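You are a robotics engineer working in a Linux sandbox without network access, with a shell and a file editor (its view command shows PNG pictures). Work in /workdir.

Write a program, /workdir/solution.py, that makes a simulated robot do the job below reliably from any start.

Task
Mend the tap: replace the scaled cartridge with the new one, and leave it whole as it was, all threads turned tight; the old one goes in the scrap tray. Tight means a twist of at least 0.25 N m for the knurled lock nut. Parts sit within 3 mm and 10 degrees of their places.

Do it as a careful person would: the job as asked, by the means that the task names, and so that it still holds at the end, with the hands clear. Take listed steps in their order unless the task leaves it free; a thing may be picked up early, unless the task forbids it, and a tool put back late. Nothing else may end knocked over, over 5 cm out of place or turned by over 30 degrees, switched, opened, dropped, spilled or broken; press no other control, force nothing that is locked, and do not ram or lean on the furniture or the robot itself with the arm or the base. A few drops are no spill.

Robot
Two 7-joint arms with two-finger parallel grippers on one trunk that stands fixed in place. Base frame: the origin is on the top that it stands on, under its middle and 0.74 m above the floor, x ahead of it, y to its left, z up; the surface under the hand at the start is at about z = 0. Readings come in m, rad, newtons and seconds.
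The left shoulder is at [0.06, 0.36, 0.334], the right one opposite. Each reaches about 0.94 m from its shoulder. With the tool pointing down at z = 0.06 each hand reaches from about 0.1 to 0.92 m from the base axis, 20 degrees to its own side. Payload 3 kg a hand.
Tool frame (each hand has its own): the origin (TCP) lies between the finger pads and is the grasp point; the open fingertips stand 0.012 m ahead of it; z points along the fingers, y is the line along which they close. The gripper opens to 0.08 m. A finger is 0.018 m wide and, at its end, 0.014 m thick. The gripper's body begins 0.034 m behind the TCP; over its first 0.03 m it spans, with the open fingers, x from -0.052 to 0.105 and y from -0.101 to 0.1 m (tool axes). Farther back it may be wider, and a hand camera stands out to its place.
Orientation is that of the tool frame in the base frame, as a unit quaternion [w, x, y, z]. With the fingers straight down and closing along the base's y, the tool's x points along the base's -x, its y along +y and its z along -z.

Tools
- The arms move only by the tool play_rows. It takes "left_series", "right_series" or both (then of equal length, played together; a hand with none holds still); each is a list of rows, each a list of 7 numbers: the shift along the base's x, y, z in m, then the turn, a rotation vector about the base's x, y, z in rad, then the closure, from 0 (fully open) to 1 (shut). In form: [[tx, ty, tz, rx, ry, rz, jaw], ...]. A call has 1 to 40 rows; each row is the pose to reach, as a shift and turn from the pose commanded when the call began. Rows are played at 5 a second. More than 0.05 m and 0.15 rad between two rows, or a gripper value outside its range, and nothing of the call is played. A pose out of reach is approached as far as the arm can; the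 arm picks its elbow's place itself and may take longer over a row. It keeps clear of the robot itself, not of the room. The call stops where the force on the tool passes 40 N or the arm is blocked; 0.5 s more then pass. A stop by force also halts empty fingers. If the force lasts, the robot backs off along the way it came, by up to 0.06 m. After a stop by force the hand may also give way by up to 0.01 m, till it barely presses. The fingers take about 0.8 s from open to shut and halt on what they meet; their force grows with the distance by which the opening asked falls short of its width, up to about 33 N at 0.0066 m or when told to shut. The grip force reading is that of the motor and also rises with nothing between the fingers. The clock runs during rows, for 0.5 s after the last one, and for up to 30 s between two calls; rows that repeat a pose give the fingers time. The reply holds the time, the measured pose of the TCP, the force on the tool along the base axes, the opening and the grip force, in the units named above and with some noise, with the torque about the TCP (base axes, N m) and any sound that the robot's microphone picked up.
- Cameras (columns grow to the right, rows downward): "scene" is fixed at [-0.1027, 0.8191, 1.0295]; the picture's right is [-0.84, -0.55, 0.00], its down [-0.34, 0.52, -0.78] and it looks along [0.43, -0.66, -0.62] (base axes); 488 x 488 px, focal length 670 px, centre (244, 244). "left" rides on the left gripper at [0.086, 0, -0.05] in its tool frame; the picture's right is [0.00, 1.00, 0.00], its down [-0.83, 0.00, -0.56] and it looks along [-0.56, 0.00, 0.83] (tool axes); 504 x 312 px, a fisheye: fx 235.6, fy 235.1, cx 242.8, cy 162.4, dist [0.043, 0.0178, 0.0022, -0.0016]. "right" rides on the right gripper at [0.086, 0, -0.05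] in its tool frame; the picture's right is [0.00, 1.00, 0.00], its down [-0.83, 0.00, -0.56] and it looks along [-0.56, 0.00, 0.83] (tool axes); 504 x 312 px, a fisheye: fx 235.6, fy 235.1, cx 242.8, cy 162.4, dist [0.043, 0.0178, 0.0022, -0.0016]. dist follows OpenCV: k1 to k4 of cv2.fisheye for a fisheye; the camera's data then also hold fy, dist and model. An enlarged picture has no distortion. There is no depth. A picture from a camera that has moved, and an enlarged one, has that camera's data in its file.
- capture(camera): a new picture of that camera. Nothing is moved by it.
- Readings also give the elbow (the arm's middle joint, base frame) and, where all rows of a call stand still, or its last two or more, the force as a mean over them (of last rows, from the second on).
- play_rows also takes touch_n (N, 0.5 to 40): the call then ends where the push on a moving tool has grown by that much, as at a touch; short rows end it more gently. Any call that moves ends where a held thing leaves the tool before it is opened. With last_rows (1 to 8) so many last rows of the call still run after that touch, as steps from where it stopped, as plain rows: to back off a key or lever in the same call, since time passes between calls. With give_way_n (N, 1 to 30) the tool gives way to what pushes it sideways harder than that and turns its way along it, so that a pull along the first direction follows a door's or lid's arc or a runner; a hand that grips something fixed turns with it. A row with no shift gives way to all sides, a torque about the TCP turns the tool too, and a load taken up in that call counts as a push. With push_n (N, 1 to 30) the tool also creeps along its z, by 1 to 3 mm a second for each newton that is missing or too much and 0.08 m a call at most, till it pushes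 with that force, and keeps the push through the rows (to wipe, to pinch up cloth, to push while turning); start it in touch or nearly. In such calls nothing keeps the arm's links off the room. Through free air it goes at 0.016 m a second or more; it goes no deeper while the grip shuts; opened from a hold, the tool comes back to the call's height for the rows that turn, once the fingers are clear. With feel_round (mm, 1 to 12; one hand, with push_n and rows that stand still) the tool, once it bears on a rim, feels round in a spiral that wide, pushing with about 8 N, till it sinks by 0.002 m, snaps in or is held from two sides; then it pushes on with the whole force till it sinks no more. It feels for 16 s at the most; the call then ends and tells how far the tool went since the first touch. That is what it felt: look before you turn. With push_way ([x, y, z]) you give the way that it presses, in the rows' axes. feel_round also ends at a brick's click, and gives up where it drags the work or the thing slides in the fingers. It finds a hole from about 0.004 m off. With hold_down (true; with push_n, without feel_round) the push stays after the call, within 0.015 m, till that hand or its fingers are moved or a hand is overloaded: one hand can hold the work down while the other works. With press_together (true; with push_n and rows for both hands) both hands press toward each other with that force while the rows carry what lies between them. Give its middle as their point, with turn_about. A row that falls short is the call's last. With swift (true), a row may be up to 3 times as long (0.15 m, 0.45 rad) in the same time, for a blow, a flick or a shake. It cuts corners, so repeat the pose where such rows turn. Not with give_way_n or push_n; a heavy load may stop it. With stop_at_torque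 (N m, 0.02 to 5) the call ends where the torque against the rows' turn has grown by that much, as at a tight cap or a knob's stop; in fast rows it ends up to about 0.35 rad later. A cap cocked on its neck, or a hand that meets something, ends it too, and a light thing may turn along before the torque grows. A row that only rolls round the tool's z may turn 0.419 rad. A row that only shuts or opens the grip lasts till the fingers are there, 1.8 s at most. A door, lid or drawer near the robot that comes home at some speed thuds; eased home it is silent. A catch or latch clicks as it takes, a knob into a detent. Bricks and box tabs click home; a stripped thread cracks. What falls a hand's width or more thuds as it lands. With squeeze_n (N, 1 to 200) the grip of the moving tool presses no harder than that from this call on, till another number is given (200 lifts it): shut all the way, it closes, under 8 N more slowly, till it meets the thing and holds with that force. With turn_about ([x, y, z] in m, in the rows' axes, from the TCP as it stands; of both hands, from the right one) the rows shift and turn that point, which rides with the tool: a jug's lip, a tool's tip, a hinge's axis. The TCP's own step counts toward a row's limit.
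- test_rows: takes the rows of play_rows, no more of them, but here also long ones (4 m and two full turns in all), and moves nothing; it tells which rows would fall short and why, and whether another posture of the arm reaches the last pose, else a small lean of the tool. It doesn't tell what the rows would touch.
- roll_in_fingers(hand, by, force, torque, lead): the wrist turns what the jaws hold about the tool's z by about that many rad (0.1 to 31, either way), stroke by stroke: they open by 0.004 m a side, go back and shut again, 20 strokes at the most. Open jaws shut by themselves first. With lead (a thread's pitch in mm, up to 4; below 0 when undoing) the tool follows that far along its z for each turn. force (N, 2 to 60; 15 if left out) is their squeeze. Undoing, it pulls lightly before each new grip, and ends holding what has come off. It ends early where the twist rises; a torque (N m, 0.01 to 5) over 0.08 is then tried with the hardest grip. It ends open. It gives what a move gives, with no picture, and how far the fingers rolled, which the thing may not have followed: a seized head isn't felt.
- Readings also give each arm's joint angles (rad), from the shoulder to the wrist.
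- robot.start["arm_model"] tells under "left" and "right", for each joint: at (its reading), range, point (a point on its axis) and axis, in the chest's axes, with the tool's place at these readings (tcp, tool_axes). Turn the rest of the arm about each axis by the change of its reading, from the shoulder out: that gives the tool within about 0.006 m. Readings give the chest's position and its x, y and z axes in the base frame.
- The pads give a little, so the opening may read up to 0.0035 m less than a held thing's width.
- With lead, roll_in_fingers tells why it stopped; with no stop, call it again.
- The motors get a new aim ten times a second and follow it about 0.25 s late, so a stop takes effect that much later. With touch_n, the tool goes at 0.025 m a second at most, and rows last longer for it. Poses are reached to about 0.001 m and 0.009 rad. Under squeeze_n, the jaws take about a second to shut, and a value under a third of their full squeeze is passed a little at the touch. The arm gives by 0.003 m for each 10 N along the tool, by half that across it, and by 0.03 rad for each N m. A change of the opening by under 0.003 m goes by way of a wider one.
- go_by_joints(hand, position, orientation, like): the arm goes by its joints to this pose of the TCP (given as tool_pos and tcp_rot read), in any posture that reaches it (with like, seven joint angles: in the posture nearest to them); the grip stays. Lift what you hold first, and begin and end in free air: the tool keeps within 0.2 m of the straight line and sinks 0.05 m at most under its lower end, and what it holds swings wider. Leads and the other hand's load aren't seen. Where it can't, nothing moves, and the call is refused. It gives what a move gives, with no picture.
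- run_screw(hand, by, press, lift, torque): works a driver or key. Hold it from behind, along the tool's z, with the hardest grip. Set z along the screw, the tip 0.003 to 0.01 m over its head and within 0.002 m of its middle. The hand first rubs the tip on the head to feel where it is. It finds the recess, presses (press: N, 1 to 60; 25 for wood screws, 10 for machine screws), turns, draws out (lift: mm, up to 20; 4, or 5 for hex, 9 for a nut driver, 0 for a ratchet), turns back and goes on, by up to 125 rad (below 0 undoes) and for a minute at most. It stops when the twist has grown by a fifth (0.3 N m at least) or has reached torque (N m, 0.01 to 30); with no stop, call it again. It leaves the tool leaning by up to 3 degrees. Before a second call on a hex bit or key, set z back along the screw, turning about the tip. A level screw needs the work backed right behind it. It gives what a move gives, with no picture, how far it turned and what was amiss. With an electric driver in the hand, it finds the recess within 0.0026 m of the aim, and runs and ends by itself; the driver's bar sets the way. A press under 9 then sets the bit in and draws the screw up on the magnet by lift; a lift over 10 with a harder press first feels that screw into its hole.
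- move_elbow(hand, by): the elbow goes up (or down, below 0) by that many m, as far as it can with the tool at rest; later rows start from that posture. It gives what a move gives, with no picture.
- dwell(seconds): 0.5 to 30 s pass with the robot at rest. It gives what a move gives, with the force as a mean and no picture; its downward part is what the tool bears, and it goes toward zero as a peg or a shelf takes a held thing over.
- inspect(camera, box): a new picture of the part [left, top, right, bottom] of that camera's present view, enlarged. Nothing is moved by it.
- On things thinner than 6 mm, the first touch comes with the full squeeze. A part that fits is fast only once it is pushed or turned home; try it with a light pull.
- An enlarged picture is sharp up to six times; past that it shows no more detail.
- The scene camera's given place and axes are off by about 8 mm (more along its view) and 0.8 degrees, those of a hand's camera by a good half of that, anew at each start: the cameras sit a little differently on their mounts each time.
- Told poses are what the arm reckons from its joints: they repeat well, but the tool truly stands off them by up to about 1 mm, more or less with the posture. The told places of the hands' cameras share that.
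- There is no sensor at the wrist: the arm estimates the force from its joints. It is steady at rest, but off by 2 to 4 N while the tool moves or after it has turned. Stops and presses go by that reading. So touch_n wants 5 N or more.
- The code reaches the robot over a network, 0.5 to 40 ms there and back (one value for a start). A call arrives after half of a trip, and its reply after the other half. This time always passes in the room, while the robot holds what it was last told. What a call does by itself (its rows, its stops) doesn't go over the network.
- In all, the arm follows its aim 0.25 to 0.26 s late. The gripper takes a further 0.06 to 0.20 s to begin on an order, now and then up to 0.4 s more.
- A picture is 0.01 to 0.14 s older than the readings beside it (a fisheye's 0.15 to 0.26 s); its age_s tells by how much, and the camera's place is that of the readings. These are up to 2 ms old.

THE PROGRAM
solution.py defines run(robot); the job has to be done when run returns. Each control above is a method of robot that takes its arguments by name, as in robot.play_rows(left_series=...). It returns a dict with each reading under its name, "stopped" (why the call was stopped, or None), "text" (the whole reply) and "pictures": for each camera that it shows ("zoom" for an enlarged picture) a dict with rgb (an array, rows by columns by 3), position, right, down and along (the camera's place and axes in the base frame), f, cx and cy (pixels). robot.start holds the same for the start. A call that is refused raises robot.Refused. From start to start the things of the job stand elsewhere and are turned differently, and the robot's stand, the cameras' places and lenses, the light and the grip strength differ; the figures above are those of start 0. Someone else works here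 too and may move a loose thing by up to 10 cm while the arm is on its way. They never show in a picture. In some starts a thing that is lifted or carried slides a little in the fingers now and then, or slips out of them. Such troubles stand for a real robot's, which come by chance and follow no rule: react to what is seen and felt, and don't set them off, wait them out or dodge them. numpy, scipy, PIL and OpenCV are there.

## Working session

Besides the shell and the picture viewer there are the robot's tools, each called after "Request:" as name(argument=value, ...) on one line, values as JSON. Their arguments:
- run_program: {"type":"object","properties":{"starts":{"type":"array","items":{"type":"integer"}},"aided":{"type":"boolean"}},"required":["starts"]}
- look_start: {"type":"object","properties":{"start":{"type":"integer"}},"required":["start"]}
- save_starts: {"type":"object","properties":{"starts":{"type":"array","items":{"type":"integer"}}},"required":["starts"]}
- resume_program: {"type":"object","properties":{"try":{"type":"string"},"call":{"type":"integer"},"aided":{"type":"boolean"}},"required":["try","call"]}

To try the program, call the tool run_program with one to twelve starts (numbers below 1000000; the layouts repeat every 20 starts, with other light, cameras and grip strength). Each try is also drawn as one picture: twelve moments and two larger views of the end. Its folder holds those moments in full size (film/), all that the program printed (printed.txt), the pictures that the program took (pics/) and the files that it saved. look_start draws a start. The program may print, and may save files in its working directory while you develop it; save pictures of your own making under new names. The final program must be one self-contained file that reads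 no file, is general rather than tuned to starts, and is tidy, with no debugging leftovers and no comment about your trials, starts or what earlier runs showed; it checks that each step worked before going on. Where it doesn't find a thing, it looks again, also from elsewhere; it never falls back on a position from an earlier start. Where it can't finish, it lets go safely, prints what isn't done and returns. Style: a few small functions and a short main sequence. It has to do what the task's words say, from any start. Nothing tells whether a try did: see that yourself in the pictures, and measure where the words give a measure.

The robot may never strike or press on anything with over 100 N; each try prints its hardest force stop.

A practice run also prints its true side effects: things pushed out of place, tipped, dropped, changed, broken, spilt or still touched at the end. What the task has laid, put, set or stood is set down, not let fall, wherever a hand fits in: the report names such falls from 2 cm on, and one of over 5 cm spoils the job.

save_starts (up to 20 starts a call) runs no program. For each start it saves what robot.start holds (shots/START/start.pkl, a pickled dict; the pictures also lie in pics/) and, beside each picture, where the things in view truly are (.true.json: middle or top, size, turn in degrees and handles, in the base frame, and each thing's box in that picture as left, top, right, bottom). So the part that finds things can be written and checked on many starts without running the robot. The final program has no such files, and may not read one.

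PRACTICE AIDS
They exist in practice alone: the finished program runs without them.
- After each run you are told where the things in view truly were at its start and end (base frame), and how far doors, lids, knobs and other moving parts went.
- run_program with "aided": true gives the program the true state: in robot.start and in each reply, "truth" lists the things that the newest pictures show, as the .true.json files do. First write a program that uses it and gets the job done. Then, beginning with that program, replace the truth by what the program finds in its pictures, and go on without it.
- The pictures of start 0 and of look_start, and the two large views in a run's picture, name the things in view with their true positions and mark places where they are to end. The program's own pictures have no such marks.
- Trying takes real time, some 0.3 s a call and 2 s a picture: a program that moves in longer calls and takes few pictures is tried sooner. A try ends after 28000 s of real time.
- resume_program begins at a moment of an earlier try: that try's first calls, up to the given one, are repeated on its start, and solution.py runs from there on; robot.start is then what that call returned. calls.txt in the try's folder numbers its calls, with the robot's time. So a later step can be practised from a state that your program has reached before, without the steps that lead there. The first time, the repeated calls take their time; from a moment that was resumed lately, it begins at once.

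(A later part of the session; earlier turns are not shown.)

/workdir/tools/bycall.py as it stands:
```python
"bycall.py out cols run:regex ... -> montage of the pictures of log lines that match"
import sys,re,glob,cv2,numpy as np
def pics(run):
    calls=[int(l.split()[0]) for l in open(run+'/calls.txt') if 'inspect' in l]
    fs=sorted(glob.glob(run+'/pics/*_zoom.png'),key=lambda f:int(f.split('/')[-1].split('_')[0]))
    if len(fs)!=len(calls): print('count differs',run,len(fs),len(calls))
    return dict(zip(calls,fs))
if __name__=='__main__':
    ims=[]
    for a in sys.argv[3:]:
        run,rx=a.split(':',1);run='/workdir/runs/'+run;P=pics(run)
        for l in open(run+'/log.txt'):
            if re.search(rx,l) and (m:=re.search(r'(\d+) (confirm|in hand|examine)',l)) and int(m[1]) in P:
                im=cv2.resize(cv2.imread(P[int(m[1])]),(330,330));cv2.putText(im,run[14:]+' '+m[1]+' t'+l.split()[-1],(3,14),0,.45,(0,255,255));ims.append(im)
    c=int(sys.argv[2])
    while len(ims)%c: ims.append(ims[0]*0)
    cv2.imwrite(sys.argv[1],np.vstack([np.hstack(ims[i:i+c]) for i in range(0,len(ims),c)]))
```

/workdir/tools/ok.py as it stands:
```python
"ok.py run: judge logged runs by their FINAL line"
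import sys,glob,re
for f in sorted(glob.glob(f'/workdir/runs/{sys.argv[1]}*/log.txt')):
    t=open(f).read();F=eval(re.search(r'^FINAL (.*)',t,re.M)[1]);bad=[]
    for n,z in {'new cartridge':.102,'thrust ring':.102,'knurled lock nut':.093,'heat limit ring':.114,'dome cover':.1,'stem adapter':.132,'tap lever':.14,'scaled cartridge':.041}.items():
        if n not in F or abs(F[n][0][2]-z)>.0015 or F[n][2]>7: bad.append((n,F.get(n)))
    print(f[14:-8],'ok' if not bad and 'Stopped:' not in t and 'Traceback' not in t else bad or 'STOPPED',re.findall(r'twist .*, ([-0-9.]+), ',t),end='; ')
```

```bash
cd /workdir && sed -n 820,1210p solution.py
```

```text
    if thing.seen:
        thing.pose = pose
    return shift


def examine(hand, thing, place):
    """Look at this place from three sides for the thing, however it lies; its likeliest pose there, and the score."""
    for _ in range(2):
        views = []
        for aside in ((0.02, 0.09), (-0.09, 0), (0.02, -0.09)):
            hover(hand, place + (*aside, 0.2), 0.4)
            views.append(hand.look(place, thing.radius + 0.045))
        pose, score = pose_in(views, thing, place)
        off_centre, place = norm(thing.middles(pose) - place), thing.middles(pose)
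        if score < LIKELY or off_centre < 0.04:
            break
    return pose, score


def is_possible(thing, poses):
    """Whether the thing may be at these poses: not inside the tap, nor where another part is."""
    middles = thing.middles(poses)
    others = [other for other in (TAP, *PARTS) if other.seen and other is not thing]
    room = np.min([gaps(other.boxes, moved(inv(other.pose), middles)) for other in others], 0)
    return (room > 0.2 * np.ptp(thing.box, axis=0).min()) | (middles[..., 2] > thing.seat + thing.middle[2] - 6 * MM)


def pose_in(views, thing, place):
    """The pose near this place that fits the views best, and its score; a plain upright one is preferred."""
    def best(free, *starts):
        starts = np.vstack(starts)
        pose, _ = fit(thing, starts[is_possible(thing, starts)], views, free)
        pose, score = best_of(fit(thing, turned(way_up, 72 if thing.alike else 1), views, free, 2 * MM)
                              for way_up in (pose, thing.flipped(pose))[:1 if thing in REVERSIBLE else 2])
        return raised(pose, -moved(pose, thing.skin)[:, 2].min(initial=0)), score * is_possible(thing, pose)

    for view in views:
        for fixture in {TAP, TRAY} - {thing}:
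            view.rub_out(fixture)
    upright, score = best(SLIDE, seats(thing), guesses(thing, views, place, 0.05, STANDING))
    fits = [(upright, 1.2 * score)]
    if thing is not TRAY:
        fits += [best(ANYHOW, guesses(thing, views, place, 0.05, FALLEN)),
                 best(ANYHOW, seats(thing), [upright], guesses(thing, views, place, 0.05, TUMBLED, obstacles(thing)))]
    pose, score = best_of(fits)
    if thing in REVERSIBLE and tilt_of(pose) > 2:
        pose = thing.flipped(pose)
    return pose, score


def spot(hand, thing, centre):
    """Look from above at the free table round this centre; the place of what is most like the thing, and its score."""
    hover(hand, (centre[0] + 0.08, centre[1], 0.42))
    view = hand.look(centre, 0.2)
    poses = np.vstack([guesses(thing, [view], centre, 0.2, turns) for turns in (STANDING, FALLEN)])
    free = distance_across(obstacles(thing), thing.middles(poses)) > 8 * MM
    pose, score = fit(thing, poses[free], [view], SLIDE, 6 * MM)
    return thing.middles(pose), score


def likely_places(hand, thing):
    """Where to look for a lost thing: where it was, on its seat, wherever something like it shows, round the tap."""
    last, doubtful = thing.place, []
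    yield last * (1, 1, 0.8)
    if last[2] > 0.07:
        yield thing.middles(seat_of(thing))
    tiles = sorted(grid((0.17, 0.4), (-0.45, -0.15, 0.15, 0.45), [0]), key=lambda tile: norm(tile - last))
    for centre in [last * (1, 1, 0), *tiles]:
        place, score = spot(hand, thing, centre)
        if score > CERTAIN:
            yield place
        else:
            doubtful.append((score, place))
    yield from moved(TAP.pose, grid((-0.05, 0.05), (-0.05, 0.05), [0.02]))
    yield from [place for _, place in sorted(doubtful, key=lambda sighting: -sighting[0])[:3]]


def search(hand, thing):
    """Find a thing that is not where it was."""
    pose, score = None, LIKELY
    for place in likely_places(hand, thing):
        pose, score = best_of([(pose, score), examine(hand, thing, place)])
        if score > CERTAIN:
            break
    if pose is None:
        raise Failed(f'the {thing.name} was not found')
    thing.pose, thing.seen = pose, True


def check_table(hand):
    """See that every loose thing is still in its place, and find those that are not."""
    loose = [thing for thing in (TRAY, *PARTS) if thing.seen and not is_on_tap(thing)]
    if loose:
        hover(hand, (0.3, np.mean([thing.place[1] for thing in loose]), 0.42))
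    for thing in loose:
        confirm(hand, thing)
    for thing in (thing for thing in loose if not thing.seen):
        hover(hand, (*thing.place[:2], 0.42))
        confirm(hand, thing)
    for thing in (thing for thing in (TRAY, *PARTS) if not thing.seen):
        search(hand, thing)


# ---------------------------------------------------------------------------------- handling

SLOW = 1.5 * MM     # a row's length where parts meet
NUT_GRIP = 0.11     # the TCP's height while it turns the nut, with the palm just over the stem
NUT_SWING = 2.5     # how far the wrist turns to either side of its middle with the nut
TWIST = 0.28        # N m: tight, with a little in hand
WRIST_GIVE = 0.03   # rad per N m


def height_above(part, pose):
    """By how much the part has to rise from this pose to be over all that stands in or by it."""
    points, skin = obstacles(part), moved(pose, part.skin)
    return points[distance_across(skin, points) < 12 * MM, 2].max(initial=skin[:, 2].min()) - skin[:, 2].min()


def approach(hand, part, grasp):
    """Bring the open fingers round the part, once it's seen to lie still."""
    for _ in range(3):
        travel(hand, backed(part.pose @ grasp, 0.05))
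        shift = confirm(hand, part)
        if shift < 2 * MM or not part.seen:
            break
    if shift > 2 * MM or not part.seen:
        raise Failed('it is not where it was')
    hand.go_exactly(backed(part.pose @ grasp, 0.04))
    if not hand.go(part.pose @ grasp, step=2 * SLOW, touch_n=8):
        raise Failed('the hand met something on the way down')
    hand.go_exactly(part.pose @ grasp)


def lift(hand, part):
    """Draw the held part slowly up till it's free; if it stands under something, out from under that first."""
    points, skin, way = obstacles(part), moved(part.pose, part.skin), [raised(hand.pose, 3 * MM)]
    over = points[(distance_across(skin, points) < 5 * MM) & (points[:, 2] > part.place[2])]
    if len(over) and not is_on_tap(part):
        away = (part.place - over.mean(0)) * (1, 1, 0)
        way.append(frame(0.012 * away / norm(away)) @ way[0])
    if not hand.go(*way, raised(way[-1], height_above(part, part.pose) + 0.01), step=2 * SLOW):
        hand.load = None
        raise Failed(hand.reply['stopped'])


def pick(hand, part, hold, grasp):
    hand.opening = hold.opening
    part.tried.append(part.pose @ grasp)
    approach(hand, part, grasp)
    grasp = inv(part.pose) @ hand.pose
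    centred = grasp @ frame(Y * moved(inv(grasp), hold.height * MM * Z))
    hand.close_on(hold)
    hand.load, hand.hold, hand.grasp, part.tried = part, hold, centred, []
    lift(hand, part)


def check_grip(hand):
    """See whether the part has slid or turned in the fingers, and allow for that."""
    part = hand.load
    view = hand.look(moved(hand.pose @ inv(hand.grasp), part.middle), part.radius + 0.015)
    part.pose = hand.pose @ inv(hand.grasp)
    if not hand.spans(hand.hold):
        raise Failed('it is no longer in the fingers')
    slips = [frame(-z * Z, 0, pitch) for z, pitch in grid(np.arange(0, 9, 2) * MM, np.arange(-0.4, 0.41, 0.1))]
    pose, score = fit(part, hand.pose @ slips @ inv(hand.grasp), [view], ANYHOW, 2 * MM)
    slip = inv(hand.pose) @ pose @ hand.grasp
    shift = slip[:3, 3] * (1, 0, 1)
    turn = Rotation.from_matrix(slip[:3, :3]).as_euler('ZYX') * (hand.hold.on == 'round', 1, 0)
    if score > LIKELY:
        hand.grasp = hand.grasp @ inv(frame(shift * (abs(shift) / MM > (4, 0, 2)), *turn * (abs(turn) > 0.045)))


def put(hand, target):
    """Lower the held part to the target till it bears there, and let go."""
    part, entry = hand.load, height_above(hand.load, target) + 8 * MM
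    on_tap = target[2, 3] > 0.06
    travel(hand, raised(target @ hand.grasp, entry + 0.01))
    check_grip(hand)
    goal = target @ hand.grasp
    hand.go_exactly(raised(goal, entry))
    for _ in range(3):
        hand.go(raised(goal, -8 * MM), step=SLOW, touch_n=(25 if part is DOME else 10) if on_tap else 6)
        if not hand.spans(hand.hold):
            raise Failed('it is no longer in the fingers')
        if (hand.pose - goal)[2, 3] < 4 * MM:
            hand.grip(hand.hold.opening)
            hand.load, part.pose = None, target
            return
        if not on_tap:
            ROOM.skin = np.vstack([ROOM.skin, target[:3, 3]])
            raise Failed('something is in its way')
        hand.play([hand.pose] * 6, push_n=10, feel_round=3, push_way=[0, 0, -1])
    raise Failed('it did not go all the way down')


def step_back(hand, part):
    """Take the open hand off the part and see that it stays, or, if it was set down askew, how it has settled."""
    hand.go(backed(hand.pose, 0.05), step=0.01)
    if not is_upright(part):
        search(hand, part)
    elif confirm(hand, part) > 2.5 * MM and is_on_tap(part) or not part.seen:
        raise Failed('it did not stay where it was put')


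def carry(hand, part, targets):
    """Take the part to one of the targets, if there is a way to."""
    straighten(hand)
    chosen = plan(hand, part, targets, grasps(part))
    if chosen:
        hold, grasp, target = chosen
        pick(hand, part, hold, grasp)
        put(hand, target)
        step_back(hand, part)
    return bool(chosen)


def park(hand, part):
    if not carry(hand, part, parking_places(hand, part)):
        raise Failed('there is no way to grip it')


def deliver(hand, part, targets):
    """Take the part to one of the targets; stand it somewhere handier first if it lies or stands awkwardly."""
    for _ in range(4):
        if is_upright(part) and carry(hand, part, targets):
            return
        park(hand, part)
    raise Failed('there is no way to take it to its place')


def screwed(turns):
    return frame(THREAD_PITCH * turns * Z, 2 * np.pi * turns)


def straddle_nut(hand, yaw):
    """Bring the open fingers round the nut, with the wrist this far from the middle of its range."""
    hand.grip(NUT.holds[0].opening + 4 * MM)
    goal = frame(TAP.pose[:3, 3] + NUT_GRIP * Z, hand.middle_yaw(TAP.pose) + yaw)
    hand.go(goal, turn=0.3, swift=True)
    hand.go_exactly(goal)
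    return goal


def run_nut(hand, turns, squeeze):
    """Run the nut along its thread, stroke by stroke; anticlockwise undoes it."""
    strokes = int(np.ceil(abs(turns) * np.pi / NUT_SWING))
    for _ in range(strokes):
        start = straddle_nut(hand, -NUT_SWING * np.sign(turns))
        hand.close_on(NUT.holds[0], squeeze)
        if not hand.go(start @ screwed(turns / strokes), turn=0.22, swift=True):
            raise Failed(hand.reply['stopped'])


def twists(hand):
    """Turn the wrist on in small steps; after each, the twist against it, by its moment and by how far it lags."""
    aim, step = hand.pose, screwed(-0.01)
    for _ in range(40):
        aim = aim @ step
        if not hand.go(hand.pose @ step):
            return
        yield (hand.read('moment')[2] + yaw_of(inv(aim) @ hand.pose) / WRIST_GIVE) / 2


def twist_reached(hand):
    """Turn the nut on till six readings exceed those of the empty hand by the twist wanted.

    The fingers then close about in line with the arm, where the wrist is steadiest.
    """
    straddle_nut(hand, 1 - 0.8 * hand.sign)
    readings = twists(hand)
    idle = np.mean(list(islice(readings, 2, 8)))
    hand.close_on(NUT.holds[0])
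    tight = list(islice((twist - idle for twist in readings if twist - idle > TWIST), 6))
    return len(tight) == 6


def let_go(hand):
    """Get the hand free and clear; set down what it still holds."""
    hand.rest()
    part = hand.load
    if part:
        part.pose = hand.pose @ inv(hand.grasp)
    if part and hand.spans(hand.hold):
        lift(hand, part)
        straighten(hand)
        part.pose = hand.pose @ inv(hand.grasp)
        chosen = plan(hand, part, parking_places(hand, part), [(0, hand.hold, hand.grasp)])
        if not chosen:
            raise Failed('there is nowhere to set it down')
        put(hand, chosen[2])
    elif hand.opening == SHUT and hand.read('width') > 3 * MM:
        hand.grip(hand.read('width') + 0.01)
    hand.load = None
    if hand.pose[2, 3] < 0.25:
        hand.go(backed(hand.pose, 0.05), step=0.01)


# --------------------------------------------------------------------------------------- job

def approach_nut(hand):
    hand.opening = OPEN
    approach(hand, NUT, inv(NUT.pose) @ frame((*NUT.pose[:2, 3], NUT_GRIP)))


def leave_nut(hand, turns_out):
    hand.grip(OPEN)
    NUT.pose = raised(seat_of(NUT), turns_out * THREAD_PITCH)
    step_back(hand, NUT)


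def off_seat(part):
    return norm((part.pose - seat_of(part))[:3, 3])


def take_off(hand, part):
    if part is NUT and off_seat(NUT) < 8 * MM:
        approach_nut(hand)
        run_nut(hand, 0.25, FIRM)
        run_nut(hand, THREAD_TURNS + 0.75, LIGHT)
        leave_nut(hand, THREAD_TURNS)
    if is_on_tap(part):
        park(hand, part)


def scrap(hand, part):
    deliver(hand, part, tray_places(hand))


def check_scrapped(hand, part):
    if gaps(TRAY.boxes, moved(inv(TRAY.pose), part.place * (1, 1, 0) + 0.015 * Z)) > 0:
        scrap(hand, part)


def put_on(hand, part):
    seat = raised(seat_of(part), THREAD_TURNS * THREAD_PITCH * (part is NUT))
    deliver(hand, part, turned(seat, part.alike or 12))


def tighten(hand, nut):
    approach_nut(hand)
    if off_seat(nut) > 3 * MM:
        run_nut(hand, -THREAD_TURNS, LIGHT)
    tight = any(twist_reached(hand) for _ in range(5))
    leave_nut(hand, 0)
    if not tight:
        raise Failed('it did not get tight')


def awkwardness(hand):
    """How far the work is from the middle of this hand's reach; the tap counts most."""
    return max(abs(hand.reach(thing.pose[:3, 3]) - 0.53) + 0.1 * (thing is TAP) for thing in (TAP, TRAY, NEW))


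def persist(hand, step, part):
    """Do the step; after a mishap, look how things lie and do it again."""
    for attempt in range(9):
        try:
            if attempt:
                let_go(hand)
            check_table(hand)
            return step(hand, part)
        except Failed as mishap:
            print(f'{part.name}: {mishap}')
            part.seen = False
    raise Failed(f'gave up on the {part.name}')


def run(robot):
    hands = [Hand(robot, side) for side in ('left', 'right')]
    steps = [*((take_off, part) for part in STACK[::-1]), (scrap, OLD),
             *((put_on, part) for part in (NEW, WASHER, NUT)), (tighten, NUT),
             *((put_on, part) for part in (RING, DOME, ADAPTER, LEVER)), (check_scrapped, OLD)]
    try:
        for hand in hands:
            withdraw(hand)
        survey(hands)
        hand = min(hands, key=awkwardness)
        calibrate(hand)
        while steps:
            persist(hand, *steps[0])
            del steps[0]
    except (Failed, robot.Refused) as reason:
        print(f'Stopped: {reason}. Not done:', ', '.join(f'{step.__name__} {part.name}' for step, part in steps))
    for hand in hands:
        with suppress(Failed):
            let_go(hand)
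        withdraw(hand)
```

Request:
run_program(starts=[220,221,222,223,224,225,226,227,228,229], aided=false)

```text
start 220: the program ran to its end; ended at 843 s after 642 calls; force stops 0; side effects: none; picture: runs/059_start220/film.png
truly, at the start (base frame, m): new cartridge middle [0.208, -0.03, 0.037], turned -42.0 degrees; tap lever middle [0.299, 0.05, 0.14], turned -90.0 degrees; dome cover middle [0.325, 0.05, 0.1], turned -90.0 degrees; leaflet middle [0.559, -0.004, 0.133], turned -92.0 degrees; tool box lid middle [0.614, 0.57, 0.167], turned to -0.0 degrees (shut 0.0, open 105.0)
truly, at the end (base frame, m): tap lever middle [0.299, 0.049, 0.14], turned -90.0 degrees; dome cover middle [0.326, 0.05, 0.1], turned -90.0 degrees; scaled cartridge middle [0.185, -0.169, 0.041], turned -90.0 degrees; scrap top [0.186, -0.169, 0.004], turned -23.0 degrees; tool box lid middle [0.614, 0.57, 0.167], turned to -0.0 degrees (shut 0.0, open 105.0)
truly, parts that move: tool box lid turns from 0 (shut) to 105 (open) degrees: -0 at the start, -0 to -0 on the way, -0 at the end

start 221: the program ran to its end; ended at 878 s after 659 calls; force stops 0; side effects: none; picture: runs/059_start221/film.png
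truly, at the start (base frame, m): new cartridge middle [0.449, 0.026, 0.037], turned -134.0 degrees; tap lever middle [0.349, 0.15, 0.14], turned -90.0 degrees; dome cover middle [0.375, 0.15, 0.1], turned -90.0 degrees; scrap top [0.284, -0.076, 0.004], turned 127.0 degrees; leaflet middle [0.622, 0.068, 0.133], turned -96.0 degrees; tool box lid middle [0.664, 0.67, 0.167], turned to -0.0 degrees (shut 0.0, open 105.0); scrap tray middle [0.284, -0.076, 0.015], turned 127.0 degrees
truly, at the end (base frame, m): new cartridge middle [0.374, 0.15, 0.102], turned -90.0 degrees; tap lever middle [0.348, 0.151, 0.139], turned -90.0 degrees; dome cover middle [0.375, 0.15, 0.1], turned -90.0 degrees; scaled cartridge middle [0.282, -0.075, 0.041], turned -90.0 degrees; scrap top [0.284, -0.076, 0.004], turned 127.0 degrees; tool box lid middle [0.664, 0.67, 0.167], turned to -0.0 degrees (shut 0.0, open 105.0)
truly, parts that move: tool box lid turns from 0 (shut) to 105 (open) degrees: -0 at the start, -0 to -0 on the way, -0 at the end

start 222: the program ran to its end; ended at 860 s after 655 calls; force stops 0; side effects: none; picture: runs/059_start222/film.png
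truly, at the start (base frame, m): new cartridge middle [0.153, -0.087, 0.037], turned -29.0 degrees; tap lever middle [0.349, 0.1, 0.14], turned -90.0 degrees; dome cover middle [0.375, 0.1, 0.1], turned -90.0 degrees; scrap top [0.365, -0.2, 0.004], turned -90.0 degrees; tool box lid middle [0.664, 0.62, 0.167], turned to -0.0 degrees (shut 0.0, open 105.0); leaflet middle [0.616, 0.113, 0.133], turned -102.0 degrees; tool box middle [0.665, 0.62, 0.062], turned -87.0 degrees; scrap tray middle [0.365, -0.2, 0.015], turned -90.0 degrees
truly, at the end (base frame, m): tap lever middle [0.35, 0.1, 0.141], turned -90.0 degrees; dome cover middle [0.375, 0.1, 0.1], turned -59.0 degrees; scaled cartridge middle [0.363, -0.201, 0.041], turned -90.0 degrees; scrap top [0.365, -0.2, 0.004], turned -90.0 degrees; tool box lid middle [0.664, 0.62, 0.167], turned to -0.0 degrees (shut 0.0, open 105.0)
truly, parts that move: tool box lid turns from 0 (shut) to 105 (open) degrees: -0 at the start, -0 to -0 on the way, -0 at the end

start 223: the program ran to its end; ended at 938 s after 683 calls; force stops 0; side effects: none; picture: runs/059_start223/film.png
truly, at the start (base frame, m): new cartridge middle [0.344, -0.043, 0.037], turned 15.0 degrees; tap lever middle [0.299, 0.1, 0.14], turned -90.0 degrees; dome cover middle [0.325, 0.1, 0.1], turned -90.0 degrees; scrap top [0.315, -0.2, 0.004], turned -90.0 degrees; leaflet middle [0.599, 0.097, 0.133], turned -94.0 degrees; tool box lid middle [0.614, 0.62, 0.167], turned to -0.0 degrees (shut 0.0, open 105.0)
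truly, at the end (base frame, m): new cartridge middle [0.324, 0.1, 0.102], turned -90.0 degrees; tap lever middle [0.3, 0.101, 0.141], turned -91.0 degrees; dome cover middle [0.325, 0.1, 0.1], turned -90.0 degrees; scaled cartridge middle [0.323, -0.176, 0.041], turned -90.0 degrees; scrap top [0.315, -0.2, 0.004], turned -90.0 degrees; tool box lid middle [0.614, 0.62, 0.167], turned to -0.0 degrees (shut 0.0, open 105.0)
truly, parts that move: tool box lid turns from 0 (shut) to 105 (open) degrees: -0 at the start, -0 to -0 on the way, -0 at the end

start 224: the program ran to its end; ended at 933 s after 682 calls; force stops 0; side effects: none; picture: runs/059_start224/film.png
truly, at the start (base frame, m): new cartridge middle [0.249, 0.078, 0.037], turned 5.0 degrees; tap lever middle [0.349, 0.1, 0.14], turned -90.0 degrees; dome cover middle [0.375, 0.1, 0.1], turned -90.0 degrees; scrap top [0.367, -0.142, 0.004], turned 153.0 degrees; leaflet middle [0.631, 0.128, 0.133], turned -76.0 degrees; scrap tray middle [0.367, -0.142, 0.015], turned 153.0 degrees
truly, at the end (base frame, m): new cartridge middle [0.374, 0.1, 0.102], turned -90.0 degrees; tap lever middle [0.35, 0.101, 0.141], turned -90.0 degrees; dome cover middle [0.375, 0.1, 0.1], turned -90.0 degrees; scaled cartridge middle [0.366, -0.142, 0.041], turned -90.0 degrees; scrap top [0.367, -0.142, 0.004], turned 153.0 degrees; tool box lid middle [0.664, 0.62, 0.167], turned to -0.0 degrees (shut 0.0, open 105.0)
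truly, parts that move: tool box lid turns from 0 (shut) to 105 (open) degrees: -0 at the start, -0 to -0 on the way, -0 at the end

start 225: the program ran to its end; ended at 1111 s after 760 calls; force stops 0; side effects: none; picture: runs/059_start225/film.png
truly, at the start (base frame, m): new cartridge middle [0.199, 0.069, 0.037], turned -115.0 degrees; tap lever middle [0.249, 0.15, 0.14], turned -90.0 degrees; dome cover middle [0.275, 0.15, 0.1], turned -90.0 degrees; scrap top [0.265, -0.15, 0.004], turned -90.0 degrees; leaflet middle [0.501, 0.046, 0.133], turned -105.0 degrees; tool box lid middle [0.564, 0.67, 0.167], turned to -0.0 degrees (shut 0.0, open 105.0); scrap tray middle [0.265, -0.15, 0.015], turned -90.0 degrees
truly, at the end (base frame, m): new cartridge middle [0.273, 0.15, 0.102], turned -91.0 degrees; tap lever middle [0.249, 0.15, 0.14], turned -90.0 degrees; dome cover middle [0.275, 0.15, 0.1], turned -90.0 degrees; scaled cartridge middle [0.274, -0.124, 0.041], turned -89.0 degrees; scrap top [0.265, -0.15, 0.004], turned -90.0 degrees; tool box lid middle [0.564, 0.67, 0.167], turned to -0.0 degrees (shut 0.0, open 105.0); tool box middle [0.565, 0.67, 0.062], turned -87.0 degrees
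truly, parts that move: tool box lid turns from 0 (shut) to 105 (open) degrees: -0 at the start, -0 to -0 on the way, -0 at the end
thrust ring: the fingers did not close on it

start 226: the program ran to its end; ended at 962 s after 717 calls; force stops 0; side effects: none; picture: runs/059_start226/film.png
truly, at the start (base frame, m): tap lever middle [0.299, 0.2, 0.14], turned -90.0 degrees; dome cover middle [0.325, 0.2, 0.1], turned -90.0 degrees; scrap top [0.315, -0.1, 0.004], turned -90.0 degrees; tool box lid middle [0.614, 0.72, 0.167], turned to -0.0 degrees (shut 0.0, open 105.0); leaflet middle [0.6, 0.277, 0.133], turned -85.0 degrees; tool box middle [0.615, 0.72, 0.062], turned -87.0 degrees
truly, at the end (base frame, m): tap lever middle [0.298, 0.201, 0.139], turned -90.0 degrees; dome cover middle [0.325, 0.2, 0.1], turned -90.0 degrees; scaled cartridge middle [0.312, -0.1, 0.041], turned -90.0 degrees; scrap top [0.315, -0.1, 0.004], turned -90.0 degrees; tool box lid middle [0.614, 0.72, 0.167], turned to -0.0 degrees (shut 0.0, open 105.0)
truly, parts that move: tool box lid turns from 0 (shut) to 105 (open) degrees: -0 at the start, -0 to -0 on the way, -0 at the end
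new cartridge: it is not where it was
heat limit ring: it is not where it was

start 227: the program ran to its end; ended at 951 s after 698 calls; force stops 0; side effects: none; picture: runs/059_start227/film.png
truly, at the start (base frame, m): new cartridge middle [0.352, -0.019, 0.037], turned -163.0 degrees; tap lever middle [0.299, 0.1, 0.14], turned -90.0 degrees; dome cover middle [0.325, 0.1, 0.1], turned -90.0 degrees; scrap top [0.163, -0.084, 0.004], turned 38.0 degrees; tool box lid middle [0.614, 0.62, 0.167], turned to -0.0 degrees (shut 0.0, open 105.0); leaflet middle [0.566, 0.084, 0.133], turned -78.0 degrees; tool box middle [0.615, 0.62, 0.062], turned -87.0 degrees
truly, at the end (base frame, m): new cartridge middle [0.324, 0.1, 0.102], turned -91.0 degrees; tap lever middle [0.299, 0.101, 0.139], turned -90.0 degrees; dome cover middle [0.325, 0.1, 0.1], turned -88.0 degrees; scaled cartridge middle [0.18, -0.063, 0.041], turned -89.0 degrees; scrap top [0.163, -0.084, 0.004], turned 38.0 degrees; tool box lid middle [0.614, 0.62, 0.167], turned to -0.0 degrees (shut 0.0, open 105.0)
truly, parts that move: tool box lid turns from 0 (shut) to 105 (open) degrees: -0 at the start, -0 to -0 on the way, -0 at the end
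dome cover: stopped in row 24 (right hand): the held thing left the tool; the commanded pose is now the measured one

start 228: the program ran to its end; ended at 1048 s after 749 calls; force stops 0; side effects: none; picture: runs/059_start228/film.png
truly, at the start (base frame, m): new cartridge middle [0.24, -0.082, 0.037], turned 103.0 degrees; tap lever middle [0.299, 0.1, 0.14], turned -90.0 degrees; dome cover middle [0.325, 0.1, 0.1], turned -90.0 degrees; scrap top [0.315, -0.2, 0.004], turned -90.0 degrees; leaflet middle [0.609, 0.048, 0.133], turned -86.0 degrees; tool box lid middle [0.614, 0.62, 0.167], turned to -0.0 degrees (shut 0.0, open 105.0); scrap tray middle [0.315, -0.2, 0.015], turned -90.0 degrees
truly, at the end (base frame, m): new cartridge middle [0.323, 0.1, 0.102], turned -90.0 degrees; tap lever middle [0.298, 0.101, 0.139], turned -90.0 degrees; dome cover middle [0.325, 0.1, 0.1], turned -90.0 degrees; scaled cartridge middle [0.315, -0.168, 0.041], turned -89.0 degrees; scrap top [0.308, -0.175, 0.004], turned -79.0 degrees; tool box lid middle [0.614, 0.62, 0.167], turned to -0.0 degrees (shut 0.0, open 105.0)
truly, parts that move: tool box lid turns from 0 (shut) to 105 (open) degrees: -0 at the start, -0 to -0 on the way, -0 at the end
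knurled lock nut: stopped in row 31 (right hand): the held thing left the tool; the commanded pose is now the measured one

start 229: the program ran to its end; ended at 936 s after 673 calls; force stops 0; side effects: none; picture: runs/059_start229/film.png
truly, at the start (base frame, m): new cartridge middle [0.364, 0.067, 0.037], turned 151.0 degrees; tap lever middle [0.349, 0.2, 0.14], turned -90.0 degrees; dome cover middle [0.375, 0.2, 0.1], turned -90.0 degrees; scrap top [0.365, -0.1, 0.004], turned -90.0 degrees; leaflet middle [0.641, 0.15, 0.133], turned -96.0 degrees; scrap tray middle [0.365, -0.1, 0.015], turned -90.0 degrees; tool box lid middle [0.664, 0.72, 0.167], turned to -0.0 degrees (shut 0.0, open 105.0)
truly, at the end (base frame, m): new cartridge middle [0.373, 0.2, 0.102], turned -90.0 degrees; tap lever middle [0.348, 0.2, 0.14], turned -90.0 degrees; dome cover middle [0.375, 0.2, 0.1], turned -90.0 degrees; scaled cartridge middle [0.363, -0.101, 0.041], turned -89.0 degrees; scrap top [0.365, -0.1, 0.004], turned -90.0 degrees; tool box lid middle [0.664, 0.72, 0.167], turned to -0.0 degrees (shut 0.0, open 105.0)
truly, parts that move: tool box lid turns from 0 (shut) to 105 (open) degrees: -0 at the start, -0 to -0 on the way, -0 at the end
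```

```bash
cd /workdir && python tools/ok.py 059; cat tools/seated.py; ls runs/059_start225; ls runs/059_start225/pics | wc -l
```

```text
"seated.py runs: close-ups taken right after each part was put on the tap"
import sys,glob,json,cv2,numpy as np
from bycall import pics
rows=[]
for r in sys.argv[1:]:
    run=glob.glob('/workdir/runs/'+r)[0];P=pics(run);C={int(l.split()[0]):l.split()[3] for l in open(run+'/calls.txt')};T={int(l.split()[0]):float(l.split()[1]) for l in open(run+'/calls.txt')}
    ims=[]
    ks=sorted(P)
    for a,k in zip(ks,ks[1:]):
        j=json.load(open(P[k][:-3]+'json'));i=json.load(open(P[a][:-3]+'json'))
        d=np.array(j['position'])-i['position']
        if .19<j['position'][2]<.26 and np.hypot(*d[:2])<.012 and k-a<16 and d[2]>-.02 and all(C[c] in('play_rows','dwell') for c in range(a+1,k)) and T[k-2]-T[k-3]<2.2:
            im=cv2.resize(cv2.imread(P[k]),(250,250));cv2.putText(im,run[-3:]+' %d'%k,(3,14),0,.45,(0,255,255));ims.append(im)
    ims=ims[-7:]
    rows.append(np.hstack([ims[0]*0]*(7-len(ims))+ims))
cv2.imwrite('/tmp/m.png',np.vstack(rows))
calls.txt
film
film.png
pics
printed.txt
solution.py
356
## after 025: polar paths, clutter steep beyond .31 from tap, top-hat dots, rub_out + is_possible (false examine scores <=.23, true >=.28), search/likely_places/spot, park/deliver
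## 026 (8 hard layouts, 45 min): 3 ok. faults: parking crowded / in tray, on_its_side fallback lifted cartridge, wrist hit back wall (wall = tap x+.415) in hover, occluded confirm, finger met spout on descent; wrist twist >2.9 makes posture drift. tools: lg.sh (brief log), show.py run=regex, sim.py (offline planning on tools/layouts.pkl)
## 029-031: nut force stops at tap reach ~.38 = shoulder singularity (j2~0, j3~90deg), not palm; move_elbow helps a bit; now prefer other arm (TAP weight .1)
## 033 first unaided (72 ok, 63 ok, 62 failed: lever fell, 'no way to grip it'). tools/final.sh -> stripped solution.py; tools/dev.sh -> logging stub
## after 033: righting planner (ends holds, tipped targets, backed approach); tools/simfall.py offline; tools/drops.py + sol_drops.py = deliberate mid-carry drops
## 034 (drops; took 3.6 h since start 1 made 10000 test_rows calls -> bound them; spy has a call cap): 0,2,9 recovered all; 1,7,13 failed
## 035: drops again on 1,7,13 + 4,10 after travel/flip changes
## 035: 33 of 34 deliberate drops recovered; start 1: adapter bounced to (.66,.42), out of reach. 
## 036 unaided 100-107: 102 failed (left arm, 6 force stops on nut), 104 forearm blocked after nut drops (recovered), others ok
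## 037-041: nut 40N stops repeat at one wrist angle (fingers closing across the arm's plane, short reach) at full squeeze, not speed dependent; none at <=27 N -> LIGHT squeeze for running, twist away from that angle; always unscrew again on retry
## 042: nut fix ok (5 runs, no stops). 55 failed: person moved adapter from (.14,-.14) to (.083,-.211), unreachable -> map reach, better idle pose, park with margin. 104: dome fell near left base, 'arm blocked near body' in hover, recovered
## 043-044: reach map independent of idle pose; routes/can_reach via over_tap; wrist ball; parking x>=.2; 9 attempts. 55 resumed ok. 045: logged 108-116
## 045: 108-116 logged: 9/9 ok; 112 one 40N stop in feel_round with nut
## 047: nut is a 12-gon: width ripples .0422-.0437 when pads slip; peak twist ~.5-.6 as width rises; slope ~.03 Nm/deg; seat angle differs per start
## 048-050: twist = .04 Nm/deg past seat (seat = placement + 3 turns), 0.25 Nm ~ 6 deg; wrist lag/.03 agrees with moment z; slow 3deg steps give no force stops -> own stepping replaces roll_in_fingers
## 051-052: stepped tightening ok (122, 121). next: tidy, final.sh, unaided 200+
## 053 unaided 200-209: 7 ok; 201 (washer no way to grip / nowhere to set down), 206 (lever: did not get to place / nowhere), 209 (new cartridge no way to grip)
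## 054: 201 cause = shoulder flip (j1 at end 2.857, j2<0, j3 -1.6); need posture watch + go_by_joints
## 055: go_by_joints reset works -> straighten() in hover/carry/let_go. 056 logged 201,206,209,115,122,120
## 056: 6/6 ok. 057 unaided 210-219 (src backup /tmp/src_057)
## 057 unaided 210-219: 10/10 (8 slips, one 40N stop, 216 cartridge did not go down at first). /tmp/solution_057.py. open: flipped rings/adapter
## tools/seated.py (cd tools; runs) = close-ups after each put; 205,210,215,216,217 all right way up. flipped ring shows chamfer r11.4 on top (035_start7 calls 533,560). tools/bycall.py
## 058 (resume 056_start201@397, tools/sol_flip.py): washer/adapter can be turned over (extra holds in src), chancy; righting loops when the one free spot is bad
```

View /workdir/runs/059_start225/film.png

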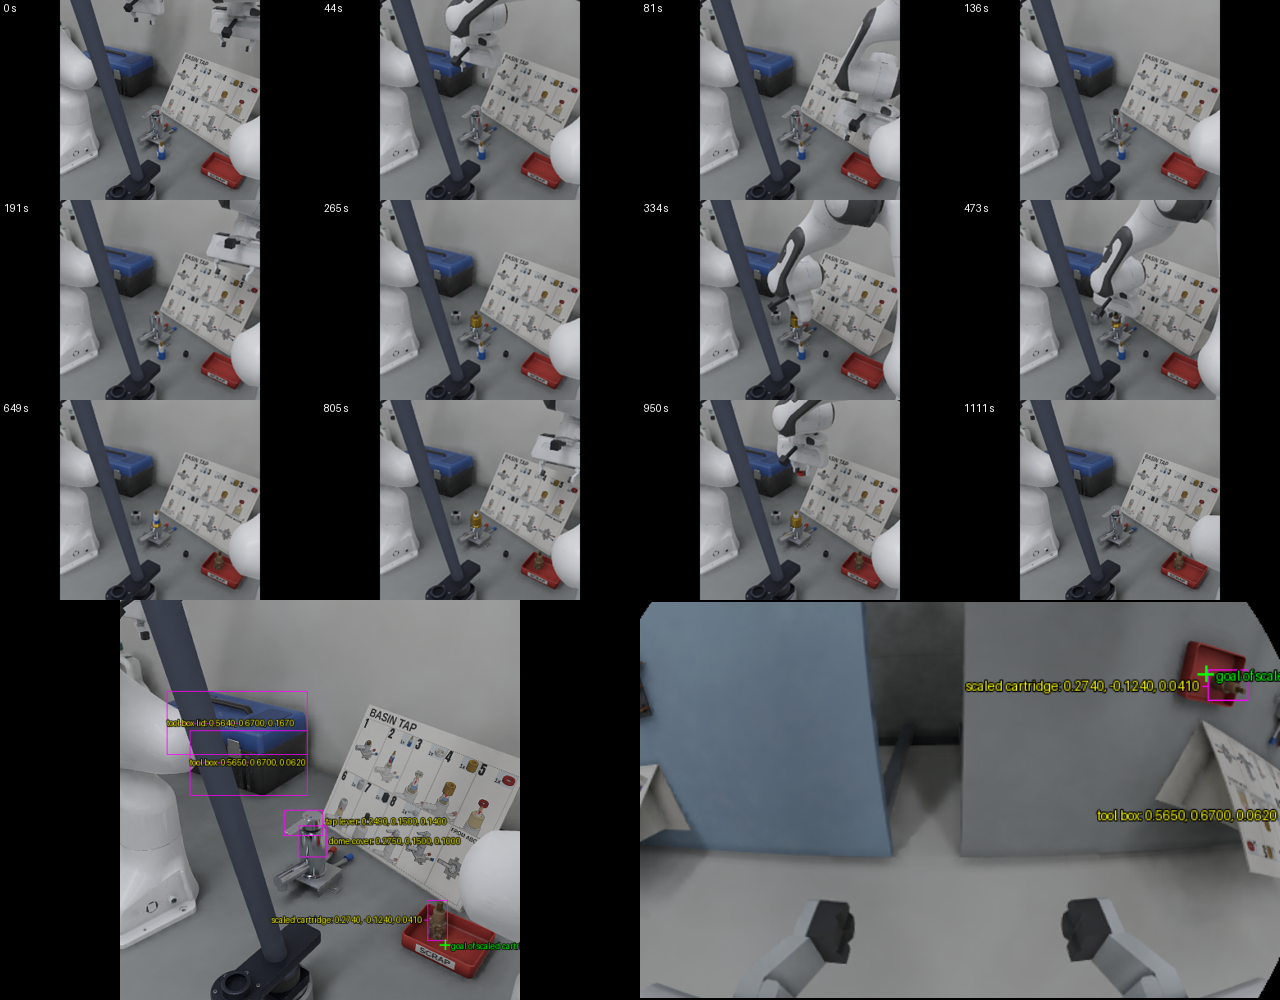

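View /workdir/runs/059_start228/film.png

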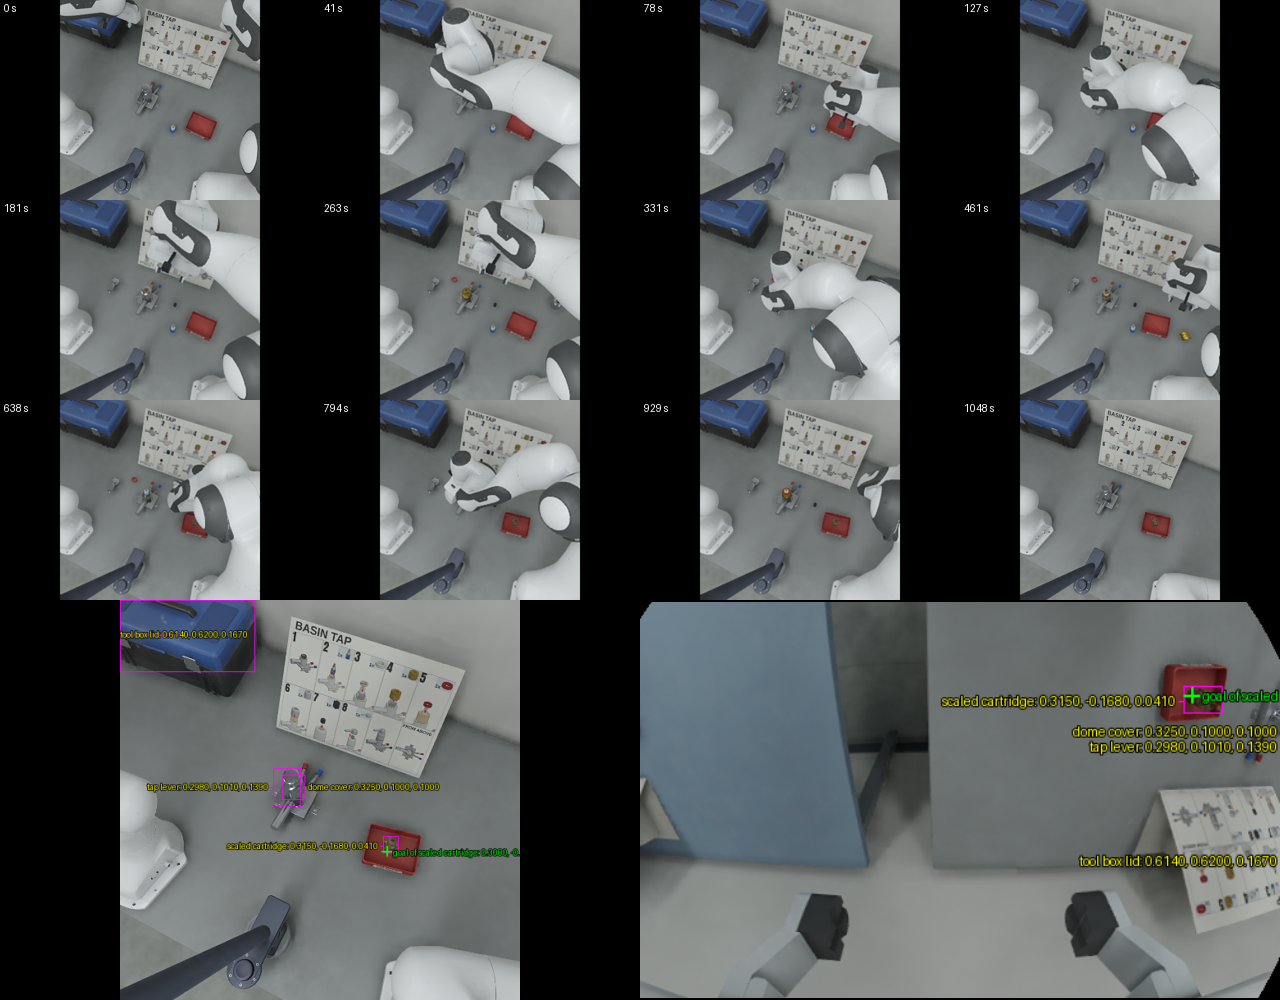

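```bash
cd /workdir/tools && python seated.py 059_start222 059_start225 059_start226 059_start227 059_start228
```

```text
(no output)
```

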